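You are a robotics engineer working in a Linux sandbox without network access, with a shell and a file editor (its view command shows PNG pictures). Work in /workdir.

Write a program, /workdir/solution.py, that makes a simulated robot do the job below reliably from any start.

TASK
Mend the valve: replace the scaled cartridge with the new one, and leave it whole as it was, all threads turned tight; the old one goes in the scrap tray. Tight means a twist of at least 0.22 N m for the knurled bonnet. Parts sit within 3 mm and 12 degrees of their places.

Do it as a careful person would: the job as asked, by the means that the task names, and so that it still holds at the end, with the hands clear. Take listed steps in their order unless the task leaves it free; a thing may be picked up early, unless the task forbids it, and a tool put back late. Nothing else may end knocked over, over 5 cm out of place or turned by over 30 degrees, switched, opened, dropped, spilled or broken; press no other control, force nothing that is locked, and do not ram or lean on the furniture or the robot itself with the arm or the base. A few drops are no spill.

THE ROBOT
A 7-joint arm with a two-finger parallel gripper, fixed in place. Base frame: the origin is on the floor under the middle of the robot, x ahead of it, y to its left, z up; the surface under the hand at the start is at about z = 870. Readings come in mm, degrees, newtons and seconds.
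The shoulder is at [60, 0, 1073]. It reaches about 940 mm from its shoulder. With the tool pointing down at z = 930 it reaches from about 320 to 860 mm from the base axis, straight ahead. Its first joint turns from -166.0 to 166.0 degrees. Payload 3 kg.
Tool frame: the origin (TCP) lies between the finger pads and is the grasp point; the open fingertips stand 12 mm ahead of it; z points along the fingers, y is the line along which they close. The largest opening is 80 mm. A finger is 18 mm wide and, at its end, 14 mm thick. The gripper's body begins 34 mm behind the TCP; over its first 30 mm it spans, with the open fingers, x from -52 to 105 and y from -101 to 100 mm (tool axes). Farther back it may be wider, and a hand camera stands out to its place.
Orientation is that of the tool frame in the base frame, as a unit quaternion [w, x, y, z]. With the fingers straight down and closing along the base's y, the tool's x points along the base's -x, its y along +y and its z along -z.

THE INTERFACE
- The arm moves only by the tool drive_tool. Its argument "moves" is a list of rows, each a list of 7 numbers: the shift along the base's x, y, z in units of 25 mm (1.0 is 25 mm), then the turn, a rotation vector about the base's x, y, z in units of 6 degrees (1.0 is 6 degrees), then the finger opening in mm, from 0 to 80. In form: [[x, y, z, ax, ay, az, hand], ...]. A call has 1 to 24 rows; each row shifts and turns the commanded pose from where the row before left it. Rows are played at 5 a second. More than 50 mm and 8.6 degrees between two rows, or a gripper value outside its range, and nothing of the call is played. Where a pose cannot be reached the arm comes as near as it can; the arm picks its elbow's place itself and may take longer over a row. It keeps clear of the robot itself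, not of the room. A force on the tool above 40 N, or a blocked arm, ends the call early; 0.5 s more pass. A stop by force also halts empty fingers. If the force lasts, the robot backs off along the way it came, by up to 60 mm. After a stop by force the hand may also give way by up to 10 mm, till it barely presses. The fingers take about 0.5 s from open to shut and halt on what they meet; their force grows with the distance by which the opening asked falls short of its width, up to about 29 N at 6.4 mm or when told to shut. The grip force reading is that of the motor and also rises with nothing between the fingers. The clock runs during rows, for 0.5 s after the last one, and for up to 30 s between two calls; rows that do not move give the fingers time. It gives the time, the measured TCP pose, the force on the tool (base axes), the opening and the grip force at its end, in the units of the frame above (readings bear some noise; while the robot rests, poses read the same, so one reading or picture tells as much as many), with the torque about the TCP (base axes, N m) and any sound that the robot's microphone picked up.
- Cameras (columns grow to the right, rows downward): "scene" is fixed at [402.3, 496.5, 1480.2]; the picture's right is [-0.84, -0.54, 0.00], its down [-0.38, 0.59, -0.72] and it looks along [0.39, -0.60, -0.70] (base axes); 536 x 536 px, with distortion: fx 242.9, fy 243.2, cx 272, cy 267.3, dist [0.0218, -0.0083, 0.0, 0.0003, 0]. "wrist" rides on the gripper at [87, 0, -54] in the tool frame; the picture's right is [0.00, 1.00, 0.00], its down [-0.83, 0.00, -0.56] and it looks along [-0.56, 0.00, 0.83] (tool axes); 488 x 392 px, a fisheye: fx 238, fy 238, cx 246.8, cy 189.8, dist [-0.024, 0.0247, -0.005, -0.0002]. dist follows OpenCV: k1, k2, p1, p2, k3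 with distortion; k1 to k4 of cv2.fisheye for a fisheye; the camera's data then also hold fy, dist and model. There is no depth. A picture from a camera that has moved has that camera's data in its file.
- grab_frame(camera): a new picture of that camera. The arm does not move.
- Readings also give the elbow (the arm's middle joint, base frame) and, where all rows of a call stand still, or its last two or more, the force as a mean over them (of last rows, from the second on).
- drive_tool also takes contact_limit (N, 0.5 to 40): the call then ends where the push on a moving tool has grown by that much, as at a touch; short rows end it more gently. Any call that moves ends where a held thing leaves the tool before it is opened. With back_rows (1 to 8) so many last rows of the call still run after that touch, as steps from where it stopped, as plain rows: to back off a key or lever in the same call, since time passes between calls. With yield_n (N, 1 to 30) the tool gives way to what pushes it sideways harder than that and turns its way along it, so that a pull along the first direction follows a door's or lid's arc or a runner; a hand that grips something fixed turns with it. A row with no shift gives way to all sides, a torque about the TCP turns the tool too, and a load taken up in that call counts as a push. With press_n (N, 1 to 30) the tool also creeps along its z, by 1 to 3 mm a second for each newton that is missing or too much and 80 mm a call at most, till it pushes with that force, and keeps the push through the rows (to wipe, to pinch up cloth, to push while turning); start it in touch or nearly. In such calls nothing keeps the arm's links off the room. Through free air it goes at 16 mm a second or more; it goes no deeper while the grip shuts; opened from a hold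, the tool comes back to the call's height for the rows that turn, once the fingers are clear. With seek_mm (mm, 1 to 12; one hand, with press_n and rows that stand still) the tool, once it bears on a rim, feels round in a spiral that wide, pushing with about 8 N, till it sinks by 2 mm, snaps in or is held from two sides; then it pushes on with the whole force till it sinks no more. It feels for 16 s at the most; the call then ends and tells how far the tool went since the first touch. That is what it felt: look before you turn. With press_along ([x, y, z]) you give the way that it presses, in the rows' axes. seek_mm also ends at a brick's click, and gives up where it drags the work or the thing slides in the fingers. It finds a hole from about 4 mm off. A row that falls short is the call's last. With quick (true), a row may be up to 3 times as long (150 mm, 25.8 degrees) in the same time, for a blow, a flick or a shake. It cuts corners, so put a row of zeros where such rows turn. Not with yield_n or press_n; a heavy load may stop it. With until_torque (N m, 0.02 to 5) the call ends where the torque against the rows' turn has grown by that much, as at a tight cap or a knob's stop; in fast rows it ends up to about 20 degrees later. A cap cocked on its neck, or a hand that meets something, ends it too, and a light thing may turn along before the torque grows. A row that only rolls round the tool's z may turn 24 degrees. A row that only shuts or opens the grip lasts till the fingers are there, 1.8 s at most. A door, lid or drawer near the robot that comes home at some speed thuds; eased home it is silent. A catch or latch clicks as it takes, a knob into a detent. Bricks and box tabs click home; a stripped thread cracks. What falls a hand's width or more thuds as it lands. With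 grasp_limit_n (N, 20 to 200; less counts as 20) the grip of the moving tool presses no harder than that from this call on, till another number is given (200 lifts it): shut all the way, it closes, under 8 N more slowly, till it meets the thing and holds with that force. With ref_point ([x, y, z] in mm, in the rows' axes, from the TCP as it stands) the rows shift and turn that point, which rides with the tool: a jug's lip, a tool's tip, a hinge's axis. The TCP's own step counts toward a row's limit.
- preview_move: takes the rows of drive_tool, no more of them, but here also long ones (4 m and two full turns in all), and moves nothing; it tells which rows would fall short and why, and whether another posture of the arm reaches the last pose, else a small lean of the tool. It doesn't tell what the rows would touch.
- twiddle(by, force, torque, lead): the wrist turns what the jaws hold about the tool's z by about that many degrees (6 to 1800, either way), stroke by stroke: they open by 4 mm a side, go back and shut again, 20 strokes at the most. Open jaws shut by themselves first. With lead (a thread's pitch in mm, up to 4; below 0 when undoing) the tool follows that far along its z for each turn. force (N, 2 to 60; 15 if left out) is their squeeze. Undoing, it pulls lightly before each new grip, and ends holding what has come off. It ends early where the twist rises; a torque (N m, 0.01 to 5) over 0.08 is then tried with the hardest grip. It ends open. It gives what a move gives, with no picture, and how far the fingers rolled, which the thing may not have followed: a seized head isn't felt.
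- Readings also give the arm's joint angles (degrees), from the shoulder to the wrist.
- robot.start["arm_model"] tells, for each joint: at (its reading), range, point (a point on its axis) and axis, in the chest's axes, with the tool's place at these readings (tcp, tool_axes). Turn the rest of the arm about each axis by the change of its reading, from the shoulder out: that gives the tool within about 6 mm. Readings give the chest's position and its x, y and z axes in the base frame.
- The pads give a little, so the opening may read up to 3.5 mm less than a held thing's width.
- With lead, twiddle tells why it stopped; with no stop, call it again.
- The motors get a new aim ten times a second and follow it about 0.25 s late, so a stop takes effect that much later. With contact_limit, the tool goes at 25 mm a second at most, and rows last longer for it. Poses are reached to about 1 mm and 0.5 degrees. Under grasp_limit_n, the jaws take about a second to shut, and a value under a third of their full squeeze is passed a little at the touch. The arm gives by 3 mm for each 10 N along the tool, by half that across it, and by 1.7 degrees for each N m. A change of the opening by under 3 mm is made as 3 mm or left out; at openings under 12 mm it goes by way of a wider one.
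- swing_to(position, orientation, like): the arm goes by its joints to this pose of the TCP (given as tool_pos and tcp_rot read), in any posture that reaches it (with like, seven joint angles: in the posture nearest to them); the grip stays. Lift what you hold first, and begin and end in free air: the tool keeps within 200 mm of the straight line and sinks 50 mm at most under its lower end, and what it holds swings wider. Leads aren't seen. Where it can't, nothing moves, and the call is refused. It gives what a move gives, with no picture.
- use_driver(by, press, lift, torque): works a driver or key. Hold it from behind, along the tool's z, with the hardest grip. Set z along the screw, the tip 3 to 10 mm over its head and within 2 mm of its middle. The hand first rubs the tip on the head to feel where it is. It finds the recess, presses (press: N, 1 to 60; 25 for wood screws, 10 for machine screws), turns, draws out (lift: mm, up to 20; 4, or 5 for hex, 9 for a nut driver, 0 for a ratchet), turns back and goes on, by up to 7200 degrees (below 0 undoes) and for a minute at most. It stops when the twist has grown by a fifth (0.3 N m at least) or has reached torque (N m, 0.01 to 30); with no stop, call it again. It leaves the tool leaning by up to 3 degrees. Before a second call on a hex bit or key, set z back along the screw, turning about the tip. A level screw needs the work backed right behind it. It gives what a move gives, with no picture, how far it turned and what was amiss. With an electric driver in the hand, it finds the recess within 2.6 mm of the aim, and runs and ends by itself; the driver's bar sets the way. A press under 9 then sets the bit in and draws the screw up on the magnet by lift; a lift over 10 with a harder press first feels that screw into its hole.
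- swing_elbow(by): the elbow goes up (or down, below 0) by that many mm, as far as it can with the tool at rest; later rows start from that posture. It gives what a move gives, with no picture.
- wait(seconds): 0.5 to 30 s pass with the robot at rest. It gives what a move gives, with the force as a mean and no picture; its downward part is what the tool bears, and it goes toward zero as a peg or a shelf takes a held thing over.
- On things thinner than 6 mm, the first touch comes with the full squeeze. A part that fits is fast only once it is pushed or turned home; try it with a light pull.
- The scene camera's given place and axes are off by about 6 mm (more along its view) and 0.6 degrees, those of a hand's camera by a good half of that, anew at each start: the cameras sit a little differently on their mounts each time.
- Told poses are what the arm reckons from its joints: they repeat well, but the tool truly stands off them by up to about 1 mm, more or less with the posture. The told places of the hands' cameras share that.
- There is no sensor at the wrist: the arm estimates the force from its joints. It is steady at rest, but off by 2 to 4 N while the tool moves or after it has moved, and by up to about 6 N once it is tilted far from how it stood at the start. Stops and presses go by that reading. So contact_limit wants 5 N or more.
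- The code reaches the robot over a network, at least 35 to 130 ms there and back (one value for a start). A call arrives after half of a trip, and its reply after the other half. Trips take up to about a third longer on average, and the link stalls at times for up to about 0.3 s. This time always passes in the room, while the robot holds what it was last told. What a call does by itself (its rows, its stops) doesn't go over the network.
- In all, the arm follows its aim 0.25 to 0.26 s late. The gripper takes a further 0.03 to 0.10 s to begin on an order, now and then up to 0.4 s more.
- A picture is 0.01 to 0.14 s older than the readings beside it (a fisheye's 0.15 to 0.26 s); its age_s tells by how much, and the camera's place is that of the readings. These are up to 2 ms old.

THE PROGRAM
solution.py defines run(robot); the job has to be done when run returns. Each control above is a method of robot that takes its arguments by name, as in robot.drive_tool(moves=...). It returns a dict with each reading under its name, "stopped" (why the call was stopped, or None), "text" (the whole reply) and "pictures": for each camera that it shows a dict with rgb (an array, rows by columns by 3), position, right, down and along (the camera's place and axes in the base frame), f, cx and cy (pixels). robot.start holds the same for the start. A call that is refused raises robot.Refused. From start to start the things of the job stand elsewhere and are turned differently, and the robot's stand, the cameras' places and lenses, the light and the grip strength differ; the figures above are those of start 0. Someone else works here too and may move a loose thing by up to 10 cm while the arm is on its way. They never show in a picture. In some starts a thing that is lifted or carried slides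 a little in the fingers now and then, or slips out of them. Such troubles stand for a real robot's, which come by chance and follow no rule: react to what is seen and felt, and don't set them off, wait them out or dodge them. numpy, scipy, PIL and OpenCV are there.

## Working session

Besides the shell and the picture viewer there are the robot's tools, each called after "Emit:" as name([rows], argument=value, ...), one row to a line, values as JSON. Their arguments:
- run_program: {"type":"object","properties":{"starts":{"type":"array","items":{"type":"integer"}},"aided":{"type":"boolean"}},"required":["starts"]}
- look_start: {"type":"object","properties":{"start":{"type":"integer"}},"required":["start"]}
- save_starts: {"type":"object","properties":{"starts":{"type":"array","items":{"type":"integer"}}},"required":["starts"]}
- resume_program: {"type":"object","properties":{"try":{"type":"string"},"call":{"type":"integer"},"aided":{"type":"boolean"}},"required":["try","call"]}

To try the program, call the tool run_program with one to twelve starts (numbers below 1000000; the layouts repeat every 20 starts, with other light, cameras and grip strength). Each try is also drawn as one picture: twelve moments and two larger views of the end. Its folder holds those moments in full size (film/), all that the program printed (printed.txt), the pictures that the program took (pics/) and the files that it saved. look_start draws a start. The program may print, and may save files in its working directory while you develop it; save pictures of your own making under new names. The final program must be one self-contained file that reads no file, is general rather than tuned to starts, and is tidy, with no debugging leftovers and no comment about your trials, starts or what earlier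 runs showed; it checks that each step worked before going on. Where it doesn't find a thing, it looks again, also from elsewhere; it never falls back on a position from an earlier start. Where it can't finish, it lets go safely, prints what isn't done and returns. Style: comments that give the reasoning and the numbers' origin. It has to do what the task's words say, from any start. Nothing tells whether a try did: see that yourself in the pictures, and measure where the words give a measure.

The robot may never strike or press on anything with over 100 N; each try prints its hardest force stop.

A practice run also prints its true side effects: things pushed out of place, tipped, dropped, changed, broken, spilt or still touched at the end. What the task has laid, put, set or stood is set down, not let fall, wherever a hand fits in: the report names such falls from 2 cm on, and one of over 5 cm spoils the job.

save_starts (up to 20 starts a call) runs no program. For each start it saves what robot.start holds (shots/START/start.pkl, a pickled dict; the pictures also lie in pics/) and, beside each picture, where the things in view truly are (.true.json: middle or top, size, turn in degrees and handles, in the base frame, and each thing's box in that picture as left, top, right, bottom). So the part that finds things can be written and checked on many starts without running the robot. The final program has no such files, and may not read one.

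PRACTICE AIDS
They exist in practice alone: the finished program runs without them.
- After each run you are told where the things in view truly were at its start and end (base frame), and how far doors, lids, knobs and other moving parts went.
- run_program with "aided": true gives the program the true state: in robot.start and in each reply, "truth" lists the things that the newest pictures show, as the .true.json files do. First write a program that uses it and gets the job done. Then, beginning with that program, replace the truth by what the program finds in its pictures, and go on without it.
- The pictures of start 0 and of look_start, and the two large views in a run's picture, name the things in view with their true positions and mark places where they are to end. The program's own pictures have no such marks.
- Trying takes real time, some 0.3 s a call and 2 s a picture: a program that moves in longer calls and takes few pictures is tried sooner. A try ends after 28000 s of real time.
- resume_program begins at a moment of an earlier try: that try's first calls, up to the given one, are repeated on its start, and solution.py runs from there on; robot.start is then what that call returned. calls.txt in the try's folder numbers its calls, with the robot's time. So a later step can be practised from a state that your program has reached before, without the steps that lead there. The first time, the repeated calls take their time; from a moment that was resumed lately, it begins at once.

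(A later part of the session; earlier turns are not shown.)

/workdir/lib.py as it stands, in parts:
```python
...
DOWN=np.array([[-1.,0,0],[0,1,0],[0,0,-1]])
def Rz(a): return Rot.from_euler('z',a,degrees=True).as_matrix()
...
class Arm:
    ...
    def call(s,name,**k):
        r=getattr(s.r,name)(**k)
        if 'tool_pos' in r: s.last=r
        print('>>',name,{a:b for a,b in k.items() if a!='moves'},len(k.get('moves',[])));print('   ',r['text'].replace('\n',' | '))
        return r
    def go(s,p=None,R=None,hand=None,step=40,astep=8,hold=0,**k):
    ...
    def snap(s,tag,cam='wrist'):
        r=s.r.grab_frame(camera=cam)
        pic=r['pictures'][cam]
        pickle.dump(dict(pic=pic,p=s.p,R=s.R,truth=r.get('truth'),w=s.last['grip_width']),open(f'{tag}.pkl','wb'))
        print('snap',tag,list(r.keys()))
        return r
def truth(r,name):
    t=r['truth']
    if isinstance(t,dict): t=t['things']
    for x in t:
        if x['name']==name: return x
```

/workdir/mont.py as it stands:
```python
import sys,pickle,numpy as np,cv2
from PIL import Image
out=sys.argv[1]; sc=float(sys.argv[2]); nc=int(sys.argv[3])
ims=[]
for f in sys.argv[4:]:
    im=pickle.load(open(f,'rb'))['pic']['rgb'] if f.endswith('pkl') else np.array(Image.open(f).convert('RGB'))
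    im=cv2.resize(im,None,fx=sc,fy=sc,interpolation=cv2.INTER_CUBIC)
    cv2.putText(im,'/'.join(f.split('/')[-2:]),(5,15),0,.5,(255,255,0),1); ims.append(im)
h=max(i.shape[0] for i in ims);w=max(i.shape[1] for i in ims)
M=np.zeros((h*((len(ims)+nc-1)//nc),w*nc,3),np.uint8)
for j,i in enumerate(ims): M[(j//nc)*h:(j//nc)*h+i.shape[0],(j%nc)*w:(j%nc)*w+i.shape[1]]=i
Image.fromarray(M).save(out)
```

View /workdir/a.png

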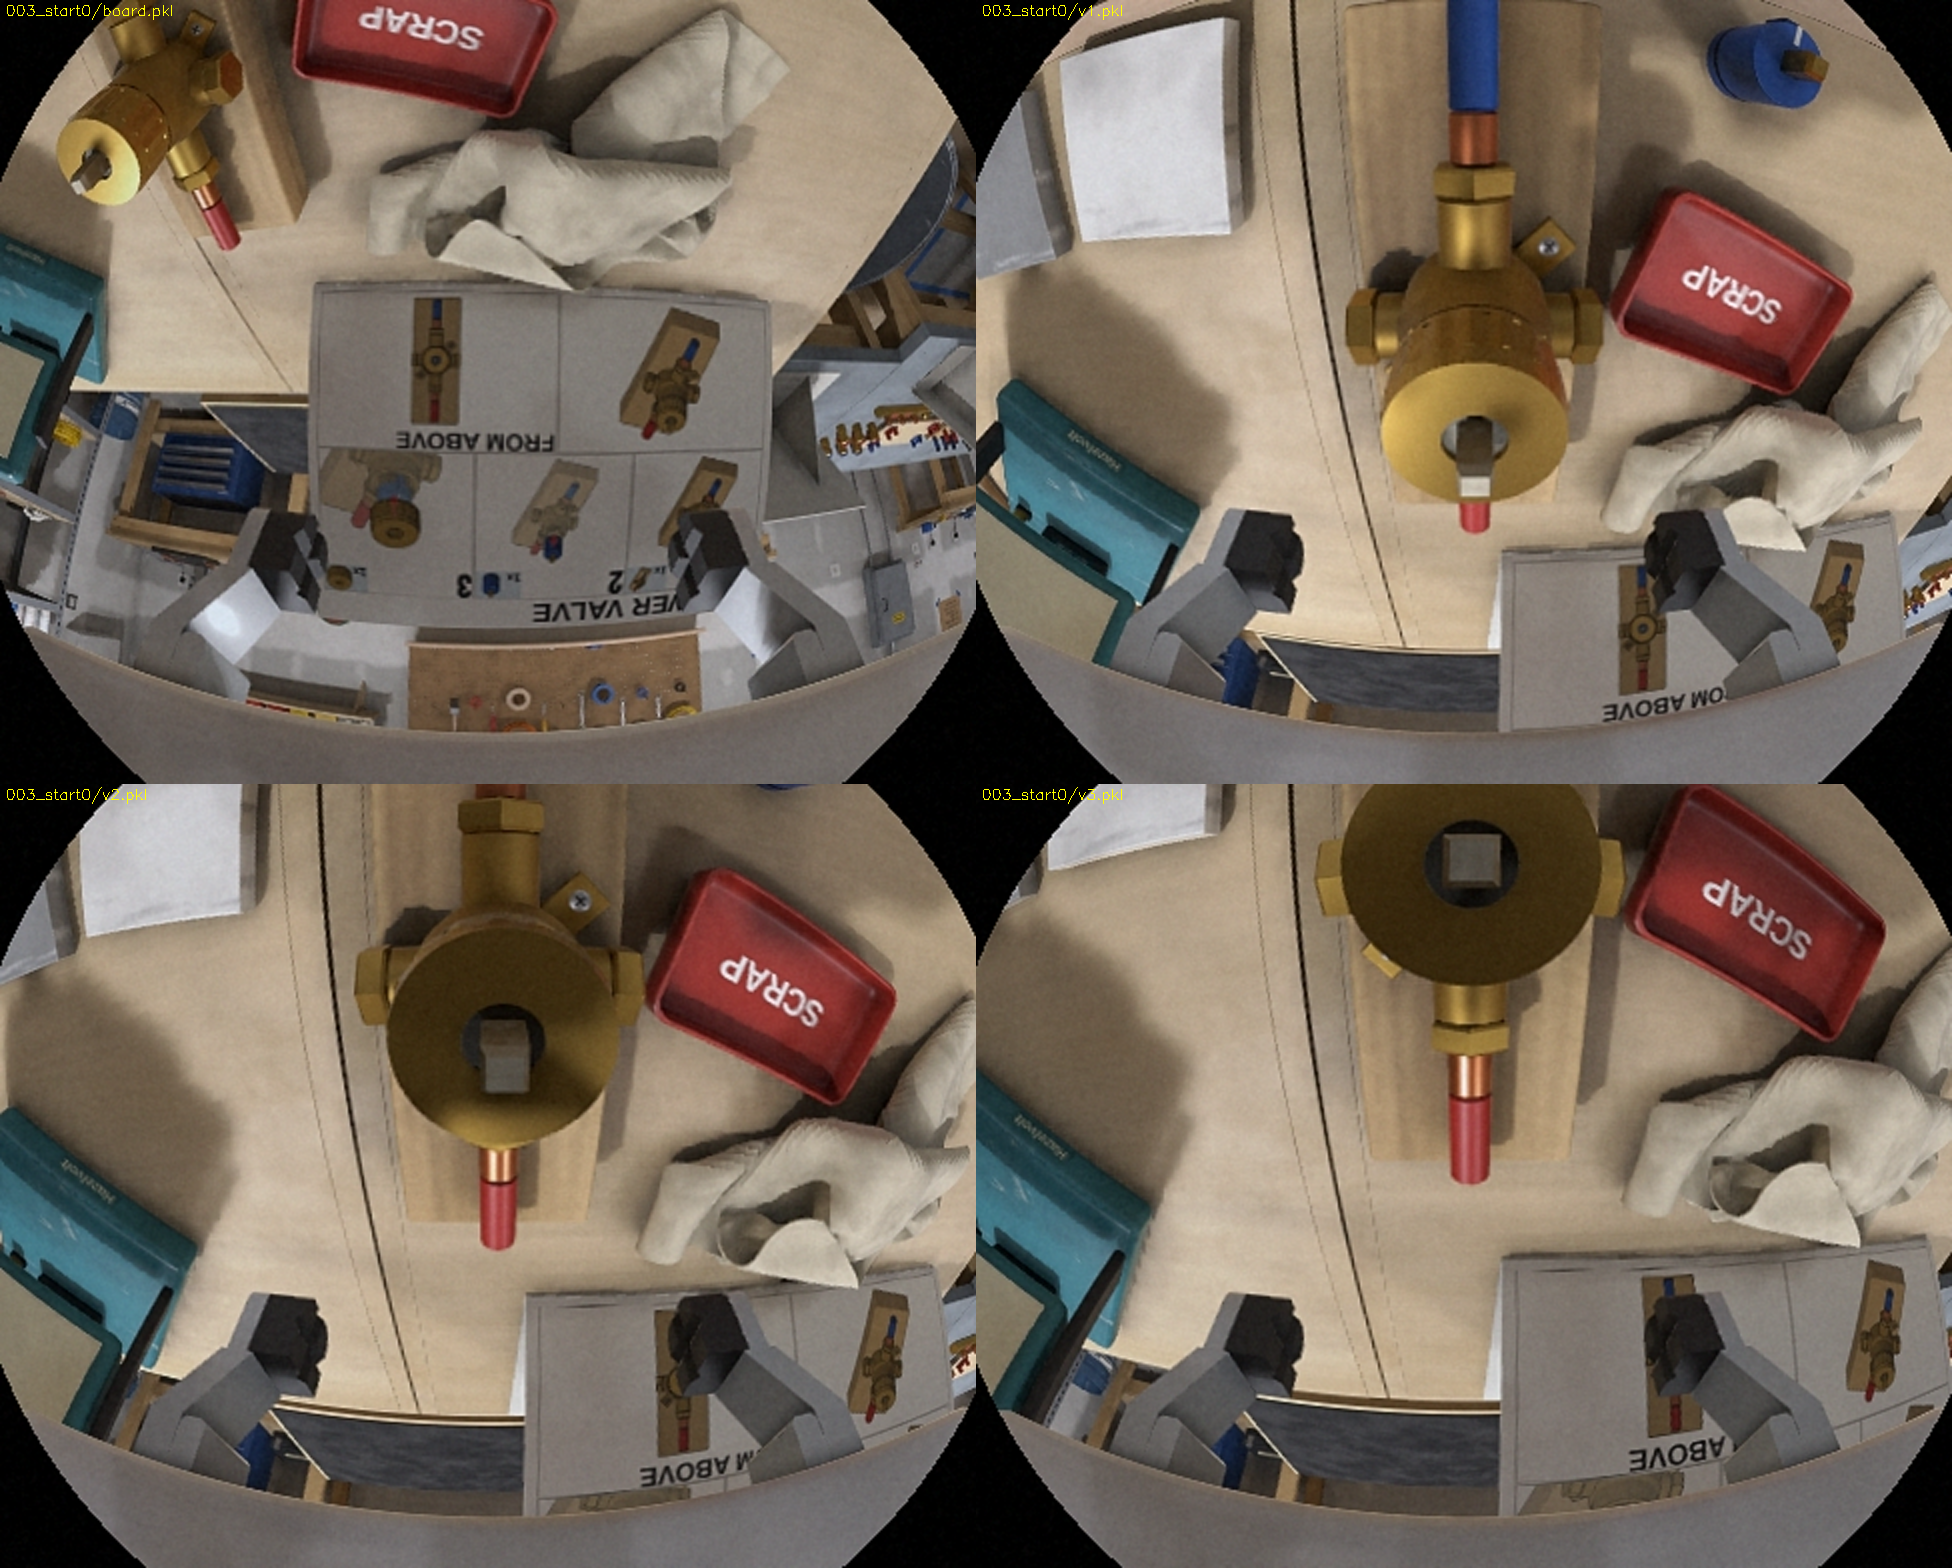

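View /workdir/b.png

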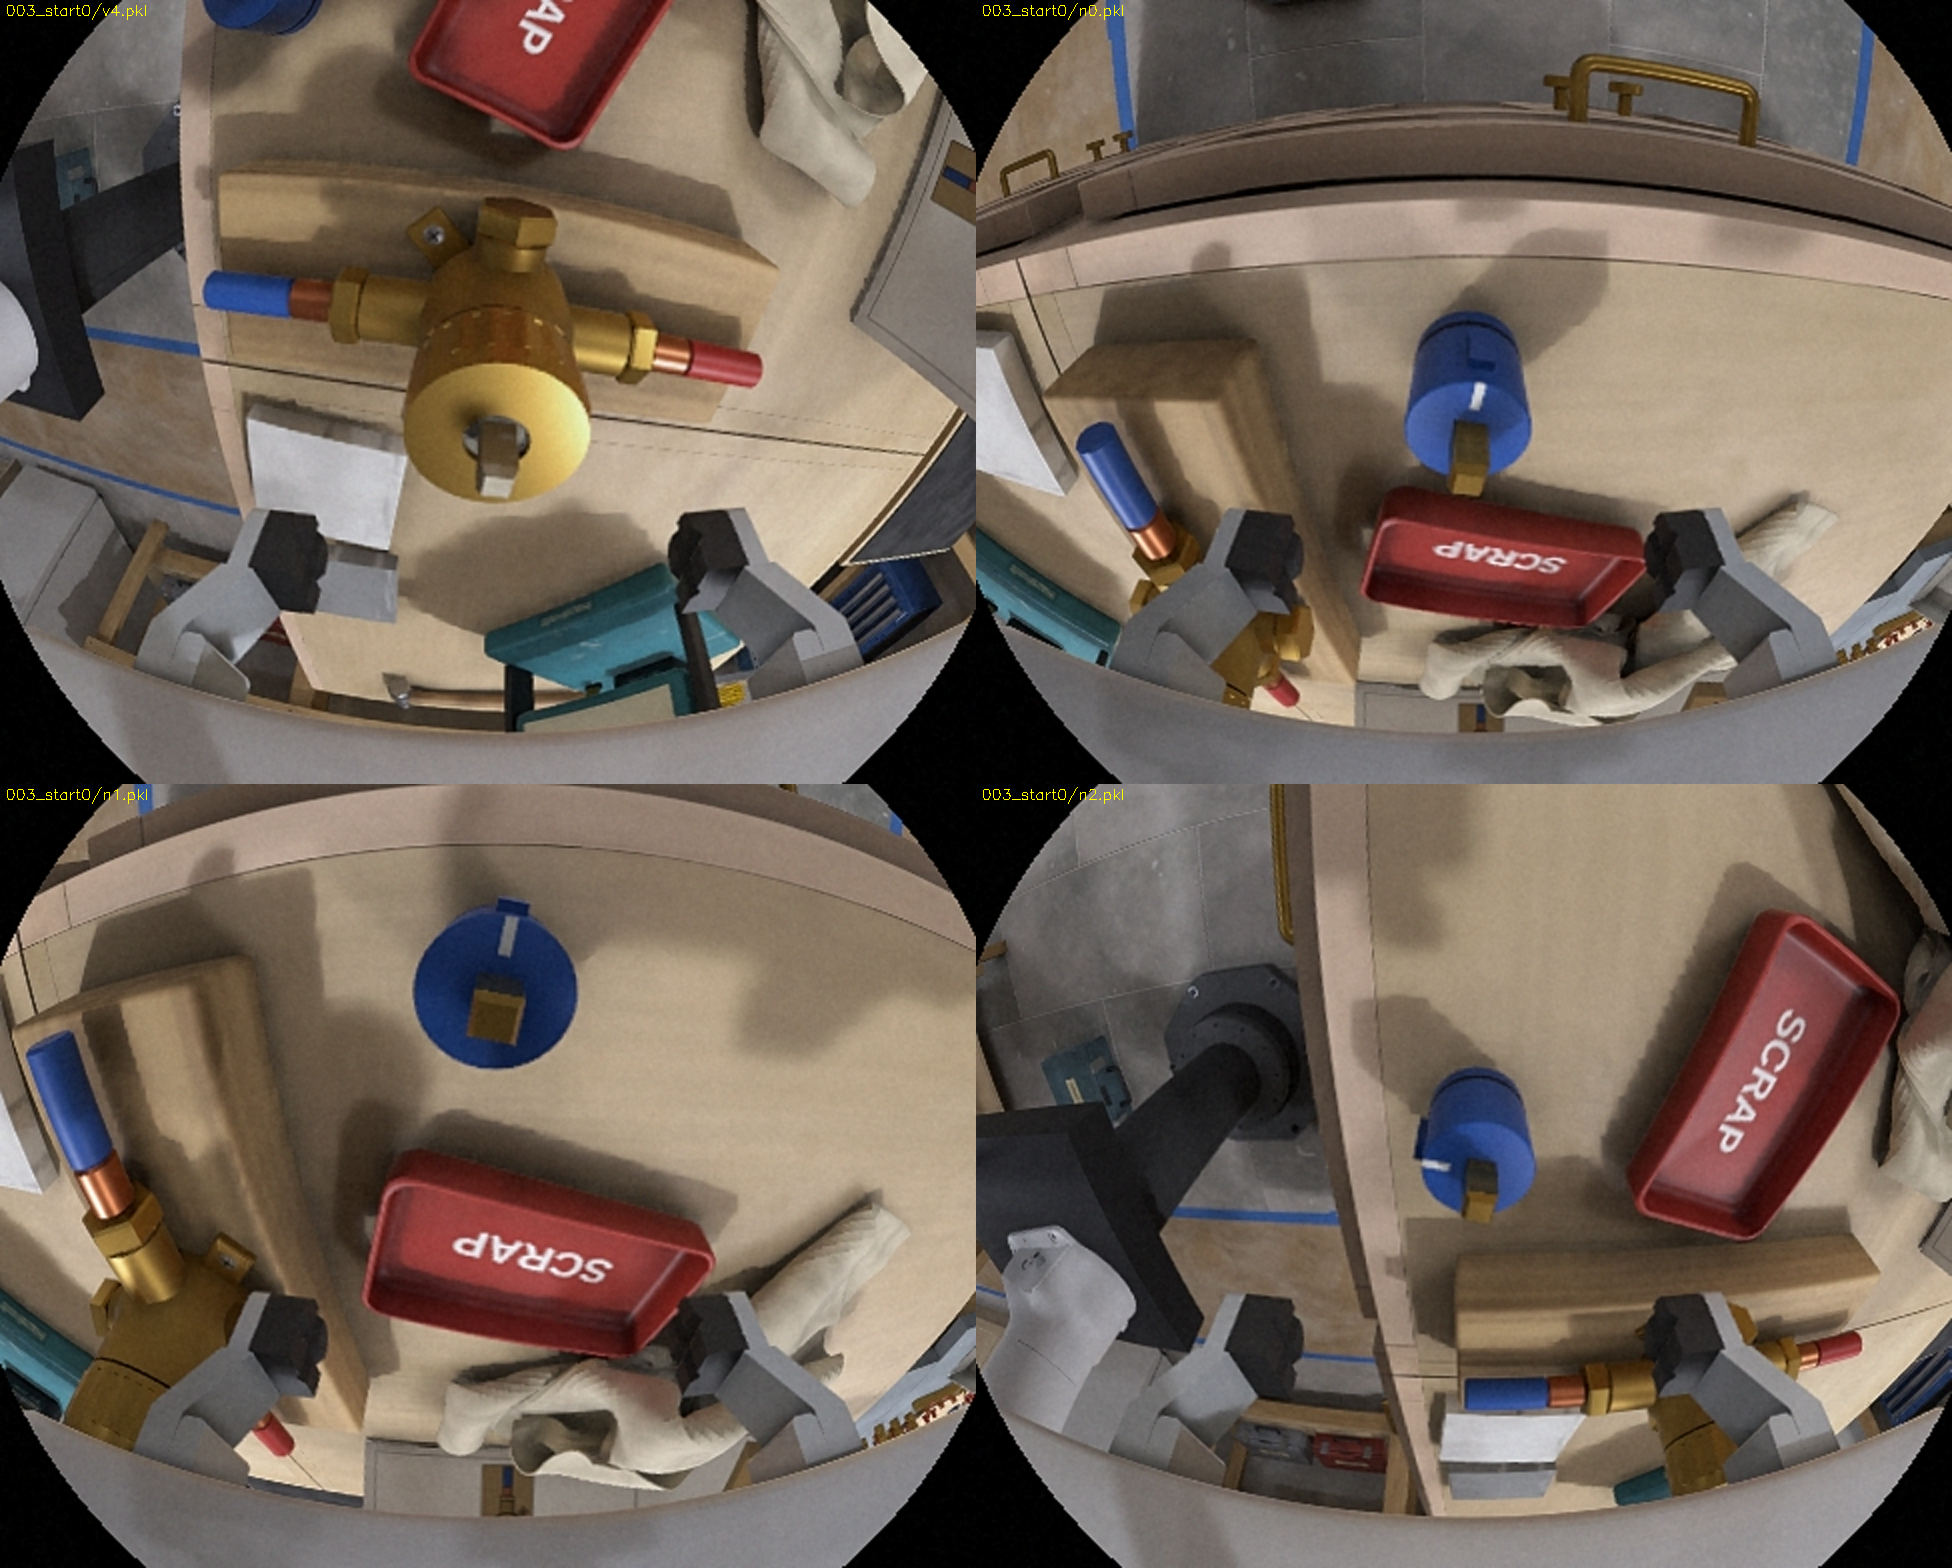

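View /workdir/runs/003_start0/film.png

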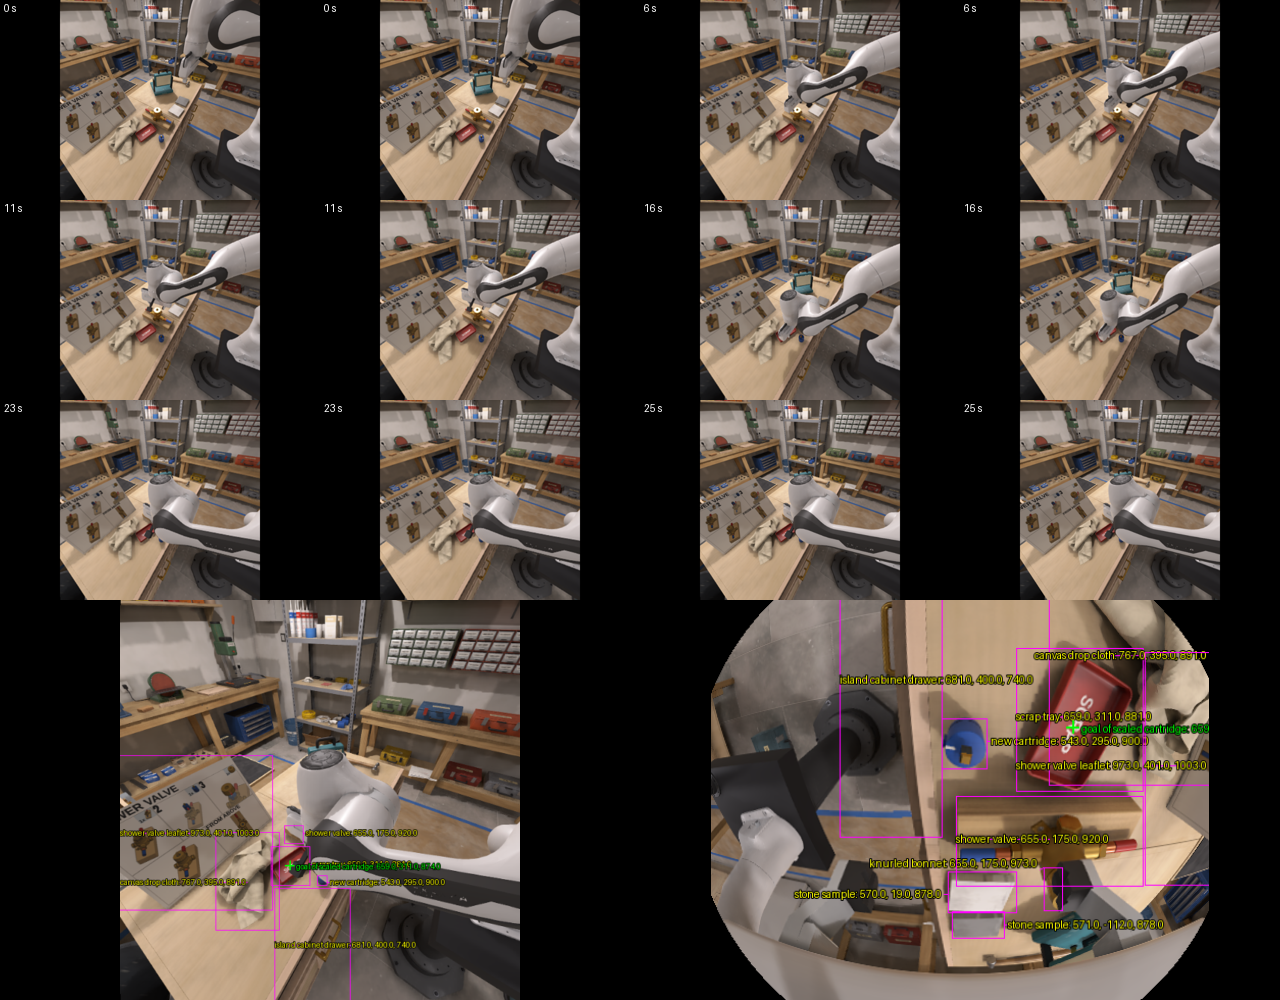

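```bash
cd /workdir; python3 - <<'E'
s=open('lib.py').read()
s=s.replace("""print('   ',r['text'].replace('\\n',' | '))""","""print('   ',' | '.join(l for l in r['text'].split('\\n') if not l.startswith(('chest','elbow','joints allow'))))""")
s=s.replace("print('snap',tag,list(r.keys()))","print('snap',tag,[(x['name'],x['centre'],x.get('yaw'),x.get('tilt')) for x in r.get('truth',[]) if 'cartr' in x['name'] or 'bonnet' in x['name']])")
open('lib.py','w').write(s)
E
cat > body.py <<'E'
def run(robot):
    a=Arm(robot)
    V=np.array(truth(robot.start,'knurled bonnet')['centre']); N=np.array(truth(robot.start,'new cartridge')['centre'])
    a.go([V[0],V[1],1060],DOWN)
    a.go([V[0],V[1],1020],DOWN,hand=70)
    a.go([V[0],V[1],976],DOWN,step=10)
    a.go([V[0],V[1],976],DOWN,step=10); a.snap('g0')
    a.go(hand=0,hold=2); a.snap('g1')
    for i in range(5):
        r=a.call('twiddle',by=-360,force=40,lead=-2); print(list(r.keys())); a.snap(f't{i}')
        if r['grasp_force']>5: break
E
cat lib.py body.py > solution.py
```

```text
(no output)
```

Emit:
run_program(starts=[0], aided=true)

```text
start 0: the program ran to its end; ended at 146 s after 17 calls; force stops 0; side effects: wj bonnet is still touched; picture: runs/004_start0/film.png
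truly, at the start (base frame, mm): new cartridge middle [543.0, 295.0, 900.0], turned -101.0 degrees; knurled bonnet middle [655.0, 175.0, 973.0], turned -90.0 degrees; scaled cartridge middle [654.0, 175.0, 972.0], turned -90.0 degrees; tray top [659.0, 311.0, 874.0], turned -108.0 degrees; stone sample middle [570.0, 19.0, 878.0], turned -96.0 degrees; shower valve middle [655.0, 175.0, 920.0], turned -90.0 degrees; stone sample middle [571.0, -112.0, 878.0], turned -90.0 degrees; flood light head middle [808.0, -145.0, 1023.0], turned to 0.0 degrees (shut 0.0, open 60.0)
truly, at the end (base frame, mm): new cartridge middle [543.0, 295.0, 900.0], turned -101.0 degrees; knurled bonnet middle [655.0, 174.0, 986.0], turned 154.0 degrees; scaled cartridge middle [653.0, 175.0, 972.0], turned -90.0 degrees; tray top [659.0, 311.0, 874.0], turned -108.0 degrees; shower valve middle [654.0, 175.0, 920.0], turned -90.0 degrees; scrap tray middle [659.0, 311.0, 881.0], turned -108.0 degrees; stone sample middle [570.0, 19.0, 878.0], turned -96.0 degrees; canvas drop cloth middle [767.0, 395.0, 891.0], its own corners [[745.0, 403.0, 872.0], [823.0, 271.0, 871.0], [761.0, 344.0, 928.0], [662.0, 531.0, 872.0]], 17% lying open; stone sample middle [571.0, -112.0, 878.0], turned -90.0 degrees; island cabinet drawer middle [681.0, 400.0, 740.0], slid to 0.0 (shut 0.0, open 400.0); flood light head middle [808.0, -145.0, 1023.0], turned to 0.0 degrees (shut 0.0, open 60.0); shower valve leaflet middle [973.0, 401.0, 1003.0], turned -92.0 degrees; flood light middle [858.0, -186.0, 955.0], turned -130.0 degrees
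truly, parts that move: flood light head turns from 0 (shut) to 60 (open) degrees: 0 at the start, 0 to 0 on the way, 0 at the end; island cabinet drawer slides from 0 (shut) to 400 (open) mm: 0 at the start, 0 to 0 on the way, 0 at the end; drawer cabinet drawer slides from 0 (shut) to 400 (open) mm: 0 at the start, 0 to 0 on the way, 0 at the end
lled', 'strokes', 'truth', 'pictures']
snap t1 [('new cartridge', [543.0, 295.0, 900.0], -101.0, 0), ('knurled bonnet', [654.0, 175.0, 977.0], -89.0, 0), ('scaled cartridge', [653.0, 175.0, 972.0], -90.0, 0)]
>> twiddle {'by': -360, 'force': 40, 'lead': -2} 0
    t: 95.6 | tool_pos: [654.0, 175.1, 983.4] | tcp_rot: [-0.008, 1.0, 0.008, 0.004] | ft_force: [0.5, -1.6, 1.0] | mean force: [0.55, -1.65, 0.86] | moment: [0.09, 0.02, -0.11] | grip_width: 64.8 | grasp_force: 0.0 | joint angles: [-20.7, 21.7, 40.3, 109.1, -16.1, 54.4, -154.0] | fingers rolled: -360.0 | strokes: 3
['stopped', 'text', 't', 'tool_pos', 'tcp_rot', 'ft_force', 'mean force', 'moment', 'grip_width', 'grasp_force', 'joint angles', 'elbow', 'chest position', 'chest axes', 'fingers rolled', 'strokes', 'truth', 'pictures']
snap t2 [('new cartridge', [543.0, 295.0, 900.0], -101.0, 0), ('knurled bonnet', [654.0, 175.0, 979.0], -87.0, 0), ('scaled cartridge', [653.0, 175.0, 972.0], -90.0, 0)]
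>> twiddle {'by': -360, 'force': 40, 'lead': -2} 0
    t: 127.8 | tool_pos: [655.1, 175.3, 985.1] | tcp_rot: [-0.004, 1.0, 0.01, -0.001] | ft_force: [0.7, -0.7, -0.8] | mean force: [0.69, -0.59, -0.69] | moment: [0.03, 0.06, -0.18] | grip_width: 64.8 | grasp_force: 0.0 | joint angles: [-20.5, 22.1, 40.2, 108.2, -16.4, 55.7, -154.0] | fingers rolled: -360.0 | strokes: 3
['stopped', 'text', 't', 'tool_pos', 'tcp_rot', 'ft_force', 'mean force', 'moment', 'grip_width', 'grasp_force', 'joint angles', 'elbow', 'chest position', 'chest axes', 'fingers rolled', 'strokes', 'truth', 'pictures']
snap t3 [('new cartridge', [543.0, 295.0, 900.0], -101.0, 0), ('knurled bonnet', [654.0, 175.0, 981.0], -87.0, 0), ('scaled cartridge', [653.0, 175.0, 972.0], -90.0, 0)]
>> twiddle {'by': -360, 'force': 40, 'lead': -2} 0
    t: 145.9 | tool_pos: [654.8, 174.6, 991.1] | tcp_rot: [-0.006, 0.86, 0.51, 0.003] | ft_force: [0.7, -0.4, -0.9] | moment: [0.08, 0.17, -0.04] | grip_width: 51.1 | grasp_force: 29.1 | joint angles: [-33.0, 27.1, 55.0, 107.6, -25.1, 58.4, -208.9] | fingers rolled: -240.0 | strokes: 2 | stopped: it has come off its thread and is still held
['stopped', 'text', 't', 'tool_pos', 'tcp_rot', 'ft_force', 'moment', 'grip_width', 'grasp_force', 'joint angles', 'elbow', 'chest position', 'chest axes', 'fingers rolled', 'strokes', 'truth', 'pictures']
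snap t4 [('new cartridge', [543.0, 295.0, 900.0], -101.0, 0), ('knurled bonnet', [655.0, 174.0, 987.0], 154.0, 1), ('scaled cartridge', [653.0, 175.0, 972.0], -90.0, 0)]
```

```bash
cd /workdir; d=runs/004_start0; grep -v "^\['" $d/printed.txt | head -24; cat $d/calls.txt; python3 mont.py a.png 1.5 2 $d/g0.pkl $d/g1.pkl $d/t3.pkl $d/t4.pkl
```

```text
>> drive_tool {} 7
    t: 2.0 | tool_pos: [655.0, 175.8, 1060.2] | tcp_rot: [0.0, 0.0, 1.0, 0.0] | ft_force: [2.0, 0.2, 0.7] | moment: [-0.07, 0.21, -0.09] | grip_width: 80.1 | grasp_force: 0.1 | joint angles: [9.8, 13.1, 7.3, 103.1, -1.9, 63.9, 17.7]
>> drive_tool {} 2
    t: 3.2 | tool_pos: [654.6, 174.6, 1019.4] | tcp_rot: [0.0, 0.0, 1.0, 0.0] | ft_force: [0.3, 0.4, -1.2] | moment: [0.05, -0.02, -0.07] | grip_width: 70.0 | grasp_force: 0.1 | joint angles: [9.8, 15.1, 7.1, 106.6, -2.2, 58.5, 17.8]
>> drive_tool {} 5
    t: 4.8 | tool_pos: [655.0, 174.9, 975.8] | tcp_rot: [0.0, 0.0, 1.0, 0.0] | ft_force: [1.8, 0.7, 0.4] | moment: [-0.05, 0.16, -0.12] | grip_width: 70.0 | grasp_force: 0.1 | joint angles: [9.9, 18.1, 6.9, 109.0, -2.7, 53.1, 18.1]
>> drive_tool {} 1
    t: 5.7 | tool_pos: [655.1, 174.9, 976.2] | tcp_rot: [0.0, 0.0, 1.0, 0.0] | ft_force: [1.8, 0.8, 0.3] | moment: [-0.07, 0.15, -0.13] | grip_width: 70.0 | grasp_force: 0.1 | joint angles: [9.9, 18.1, 6.9, 109.0, -2.7, 53.1, 18.1]
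snap g0 [('new cartridge', [543.0, 295.0, 900.0], -101.0, 0), ('knurled bonnet', [655.0, 175.0, 973.0], -90.0, 0), ('scaled cartridge', [654.0, 175.0, 972.0], -90.0, 0)]
>> drive_tool {} 3
    t: 7.2 | tool_pos: [655.1, 175.0, 976.2] | tcp_rot: [0.0, 0.0, 1.0, 0.0] | ft_force: [0.6, -0.1, 1.2] | mean force: [2.03, 0.66, 0.48] | moment: [-0.1, 0.08, -0.19] | grip_width: 50.8 | grasp_force: 29.3 | joint angles: [9.9, 18.1, 6.9, 108.9, -2.7, 53.1, 18.1]
snap g1 [('new cartridge', [543.0, 295.0, 900.0], -101.0, 0), ('knurled bonnet', [655.0, 175.0, 973.0], -90.0, 0), ('scaled cartridge', [654.0, 175.0, 972.0], -90.0, 0)]
>> twiddle {'by': -360, 'force': 40, 'lead': -2} 0
    t: 31.1 | tool_pos: [654.6, 175.1, 978.5] | tcp_rot: [-0.008, 1.0, 0.003, 0.006] | ft_force: [1.9, -2.0, -1.1] | mean force: [1.9, -1.82, -1.13] | moment: [0.15, 0.2, -0.05] | grip_width: 64.8 | grasp_force: 0.1 | joint angles: [-18.9, 21.5, 38.1, 109.5, -15.5, 53.3, -153.8] | fingers rolled: -360.0 | strokes: 3
snap t0 [('new cartridge', [543.0, 295.0, 900.0], -101.0, 0), ('knurled bonnet', [655.0, 175.0, 975.0], -90.0, 0), ('scaled cartridge', [653.0, 175.0, 972.0], -90.0, 0)]
>> twiddle {'by': -360, 'force': 40, 'lead': -2} 0
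    t: 63.2 | tool_pos: [654.6, 175.3, 981.5] | tcp_rot: [-0.008, 1.0, 0.005, 0.006] | ft_force: [2.3, 0.8, 0.2] | mean force: [2.2, 1.02, 0.1] | moment: [-0.11, 0.2, -0.04] | grip_width: 64.8 | grasp_force: 0.1 | joint angles: [-20.2, 21.6, 39.6, 109.4, -16.1, 53.7, -153.7] | fingers rolled: -360.0 | strokes: 3
snap t1 [('new cartridge', [543.0, 295.0, 900.0], -101.0, 0), ('knurled bonnet', [654.0, 175.0, 977.0], -89.0, 0), ('scaled cartridge', [653.0, 175.0, 972.0], -90.0, 0)]
>> twiddle {'by': -360, 'force': 40, 'lead': -2} 0
    t: 95.6 | tool_pos: [654.0, 175.1, 983.4] | tcp_rot: [-0.008, 1.0, 0.008, 0.004] | ft_force: [0.5, -1.6, 1.0] | mean force: [0.55, -1.65, 0.86] | moment: [0.09, 0.02, -0.11] | grip_width: 64.8 | grasp_force: 0.0 | joint angles: [-20.7, 21.7, 40.3, 109.1, -16.1, 54.4, -154.0] | fingers rolled: -360.0 | strokes: 3
snap t2 [('new cartridge', [543.0, 295.0, 900.0], -101.0, 0), ('knurled bonnet', [654.0, 175.0, 979.0], -87.0, 0), ('scaled cartridge', [653.0, 175.0, 972.0], -90.0, 0)]
>> twiddle {'by': -360, 'force': 40, 'lead': -2} 0
    t: 127.8 | tool_pos: [655.1, 175.3, 985.1] | tcp_rot: [-0.004, 1.0, 0.01, -0.001] | ft_force: [0.7, -0.7, -0.8] | mean force: [0.69, -0.59, -0.69] | moment: [0.03, 0.06, -0.18] | grip_width: 64.8 | grasp_force: 0.0 | joint angles: [-20.5, 22.1, 40.2, 108.2, -16.4, 55.7, -154.0] | fingers rolled: -360.0 | strokes: 3
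snap t3 [('new cartridge', [543.0, 295.0, 900.0], -101.0, 0), ('knurled bonnet', [654.0, 175.0, 981.0], -87.0, 0), ('scaled cartridge', [653.0, 175.0, 972.0], -90.0, 0)]
1 2.0 s drive_tool
2 3.2 s drive_tool
3 4.8 s drive_tool
4 5.7 s drive_tool
5 5.8 s grab_frame
6 7.2 s drive_tool
7 7.4 s grab_frame
8 31.1 s twiddle
9 31.2 s grab_frame
10 63.2 s twiddle
11 63.4 s grab_frame
12 95.6 s twiddle
13 95.8 s grab_frame
14 127.8 s twiddle
15 128.0 s grab_frame
16 145.9 s twiddle
17 146.0 s grab_frame
```

View /workdir/a.png

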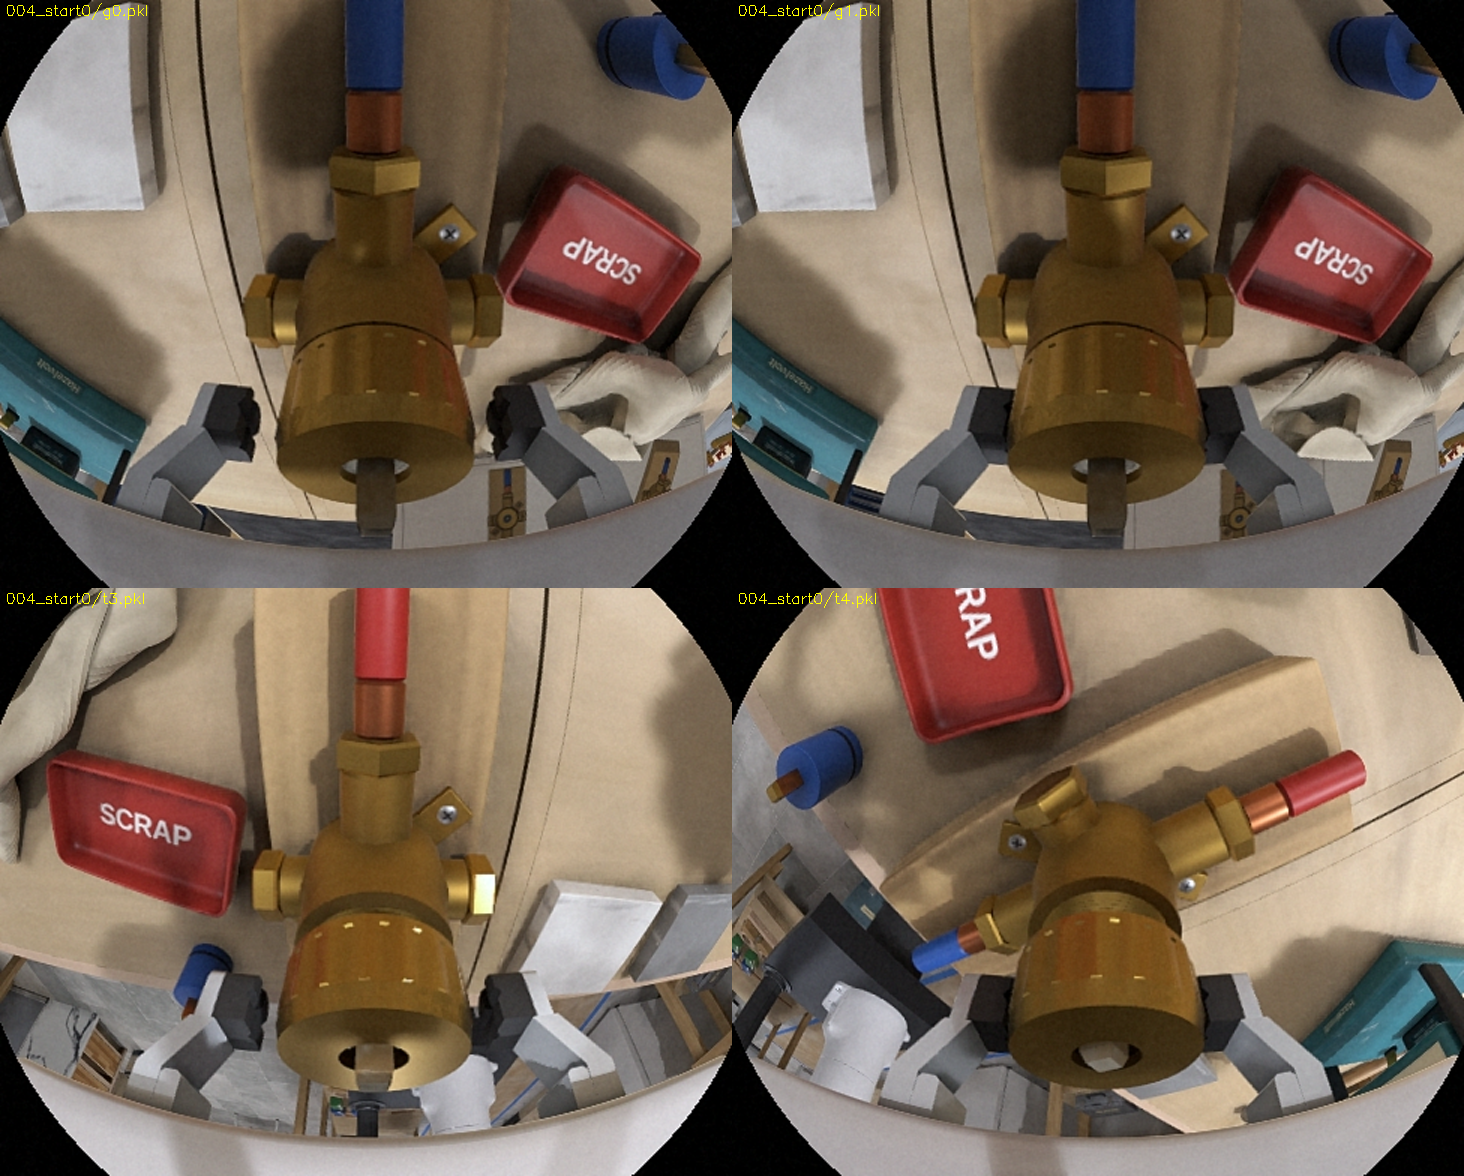

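```bash
cd /workdir; cat > body.py <<'E'
def run(robot):
    a=Arm(robot); a.hand=0
    V=np.array([654.,175.,0])
    a.go(a.p+[0,0,45],step=8); a.snap('b0')
    a.go([V[0],V[1],1040],Rz(90)@DOWN)
    a.go([V[0],V[1],1040],DOWN); a.snap('b1')
    P=np.array([690,55.])
    a.go([*P,1040],DOWN); a.go([*P,1000],Rz(0)@DOWN); a.snap('b2')
    a.go([*P,1000],Rz(90)@DOWN);
    a.go([*P,910]); a.snap('b3')
    a.go([*P,880],step=4,contact_limit=6); a.snap('b4')
    a.go(hand=70,hold=2); a.go([*P,960]); a.snap('b5')
    a.go([*P,1050],DOWN)
    a.go([V[0],V[1],1030],DOWN); a.snap('v1')
    a.go([V[0]+50,V[1],1030],DOWN); a.snap('v2')
    a.go([V[0],V[1],1030],Rz(90)@DOWN); a.snap('v4')
    a.go([V[0],V[1],1030],DOWN,hand=40)
    a.go([V[0],V[1],997],DOWN,step=8); a.snap('g0')
    a.go(hand=0,hold=2); a.snap('g1')
    for i in range(6):
        a.go(a.p+[0,0,3],step=1.5,hold=2)
    a.snap('g2')
    a.go(a.p+[0,0,25],step=4); a.snap('g3')
E
cat lib.py body.py > solution.py
```

```text
(no output)
```

Emit:
resume_program(try="004_start0", call=16, aided=true)

```text
start 0: the program ran to its end; ended at 194 s after 37 calls; force stops 0; side effects: wj scaled is still touched; picture: runs/005_start0/film.png
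truly, at the start (base frame, mm): new cartridge middle [543.0, 295.0, 900.0], turned -101.0 degrees; knurled bonnet middle [655.0, 175.0, 973.0], turned -90.0 degrees; scaled cartridge middle [654.0, 175.0, 972.0], turned -90.0 degrees; tray top [659.0, 311.0, 874.0], turned -108.0 degrees; stone sample middle [570.0, 19.0, 878.0], turned -96.0 degrees; shower valve middle [655.0, 175.0, 920.0], turned -90.0 degrees; stone sample middle [571.0, -112.0, 878.0], turned -90.0 degrees; flood light head middle [808.0, -145.0, 1023.0], turned to 0.0 degrees (shut 0.0, open 60.0)
truly, at the end (base frame, mm): new cartridge middle [543.0, 295.0, 900.0], turned -101.0 degrees; knurled bonnet middle [689.0, 55.0, 884.0], turned 2.0 degrees; scaled cartridge middle [653.0, 175.0, 1016.0], turned -90.0 degrees; tray top [659.0, 311.0, 874.0], turned -108.0 degrees; shower valve middle [654.0, 175.0, 920.0], turned -90.0 degrees; scrap tray middle [659.0, 311.0, 881.0], turned -108.0 degrees; stone sample middle [570.0, 19.0, 878.0], turned -96.0 degrees; canvas drop cloth middle [767.0, 395.0, 891.0], its own corners [[745.0, 403.0, 872.0], [823.0, 271.0, 871.0], [761.0, 344.0, 928.0], [662.0, 531.0, 872.0]], 17% lying open; stone sample middle [571.0, -112.0, 878.0], turned -90.0 degrees; flood light head middle [808.0, -145.0, 1023.0], turned to 0.0 degrees (shut 0.0, open 60.0); island cabinet drawer middle [681.0, 400.0, 740.0], slid to 0.0 (shut 0.0, open 400.0); shower valve leaflet middle [973.0, 401.0, 1003.0], turned -92.0 degrees; flood light middle [858.0, -186.0, 955.0], turned -130.0 degrees
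truly, parts that move: flood light head turns from 0 (shut) to 60 (open) degrees: 0 at the start, 0 to 0 on the way, 0 at the end; island cabinet drawer slides from 0 (shut) to 400 (open) mm: 0 at the start, 0 to 0 on the way, 0 at the end; drawer cabinet drawer slides from 0 (shut) to 400 (open) mm: 0 at the start, 0 to 0 on the way, 0 at the end; flood light switch turns from 0 (shut) to 50 (open) degrees: -0 at the start, -0 to -0 on the way, -0 at the end
('knurled bonnet', [689.0, 55.0, 884.0], 2.0, 0), ('scaled cartridge', [653.0, 175.0, 973.0], -90.0, 0)]
>> drive_tool {} 4
    t: 184.8 | tool_pos: [654.0, 175.5, 999.5] | tcp_rot: [0.001, 0.0, 1.0, -0.002] | ft_force: [0.2, -0.7, -2.8] | mean force: [0.4, -0.7, -2.59] | moment: [0.13, 0.0, -0.08] | grip_width: 8.4 | grasp_force: 29.5 | joint angles: [-10.1, 18.2, 28.9, 107.8, -10.7, 56.5, 23.6]
>> drive_tool {} 4
    t: 186.3 | tool_pos: [653.9, 175.3, 1002.3] | tcp_rot: [0.001, 0.0, 1.0, -0.002] | ft_force: [-0.2, -0.9, -2.0] | mean force: [-0.15, -0.96, -2.31] | moment: [0.14, -0.02, -0.06] | grip_width: 8.4 | grasp_force: 29.5 | joint angles: [-10.1, 18.0, 28.9, 107.7, -10.5, 56.8, 23.5]
>> drive_tool {} 4
    t: 187.7 | tool_pos: [654.0, 175.3, 1005.3] | tcp_rot: [0.001, 0.0, 1.0, -0.002] | ft_force: [-0.4, -0.9, -2.5] | mean force: [-0.3, -0.94, -2.3] | moment: [0.09, -0.07, -0.06] | grip_width: 8.4 | grasp_force: 29.0 | joint angles: [-10.1, 17.8, 29.0, 107.5, -10.4, 57.2, 23.4]
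>> drive_tool {} 4
    t: 189.2 | tool_pos: [654.0, 175.3, 1008.6] | tcp_rot: [0.001, 0.0, 1.0, -0.002] | ft_force: [-0.1, -1.4, -2.2] | mean force: [-0.22, -1.37, -2.16] | moment: [0.15, 0.01, -0.04] | grip_width: 8.4 | grasp_force: 28.8 | joint angles: [-10.2, 17.6, 29.0, 107.3, -10.2, 57.6, 23.3]
>> drive_tool {} 4
    t: 190.6 | tool_pos: [654.1, 175.4, 1011.9] | tcp_rot: [0.001, 0.001, 1.0, -0.002] | ft_force: [-0.2, -1.2, -1.9] | mean force: [-0.24, -1.21, -1.74] | moment: [0.1, 0.02, -0.06] | grip_width: 8.4 | grasp_force: 29.0 | joint angles: [-10.2, 17.3, 29.0, 107.1, -10.1, 58.0, 23.1]
>> drive_tool {} 4
    t: 192.1 | tool_pos: [653.9, 175.3, 1015.0] | tcp_rot: [0.001, 0.0, 1.0, -0.002] | ft_force: [0.7, -1.1, -2.0] | mean force: [0.51, -0.9, -1.79] | moment: [0.07, 0.16, -0.12] | grip_width: 8.4 | grasp_force: 29.2 | joint angles: [-10.2, 17.1, 29.1, 106.9, -9.9, 58.3, 23.0]
snap g2 [('new cartridge', [543.0, 295.0, 900.0], -101.0, 0), ('knurled bonnet', [689.0, 55.0, 884.0], 2.0, 0), ('scaled cartridge', [653.0, 175.0, 991.0], -90.0, 0)]
>> drive_tool {} 7
    t: 194.2 | tool_pos: [654.0, 175.1, 1040.1] | tcp_rot: [0.001, 0.001, 1.0, -0.002] | ft_force: [1.0, 0.0, -1.5] | moment: [0.1, 0.14, -0.11] | grip_width: 8.4 | grasp_force: 29.5 | joint angles: [-10.3, 15.5, 29.3, 105.1, -8.8, 61.5, 22.3]
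snap g3 [('new cartridge', [543.0, 295.0, 900.0], -101.0, 0), ('knurled bonnet', [689.0, 55.0, 884.0], 2.0, 0), ('scaled cartridge', [653.0, 175.0, 1016.0], -90.0, 0)]
```

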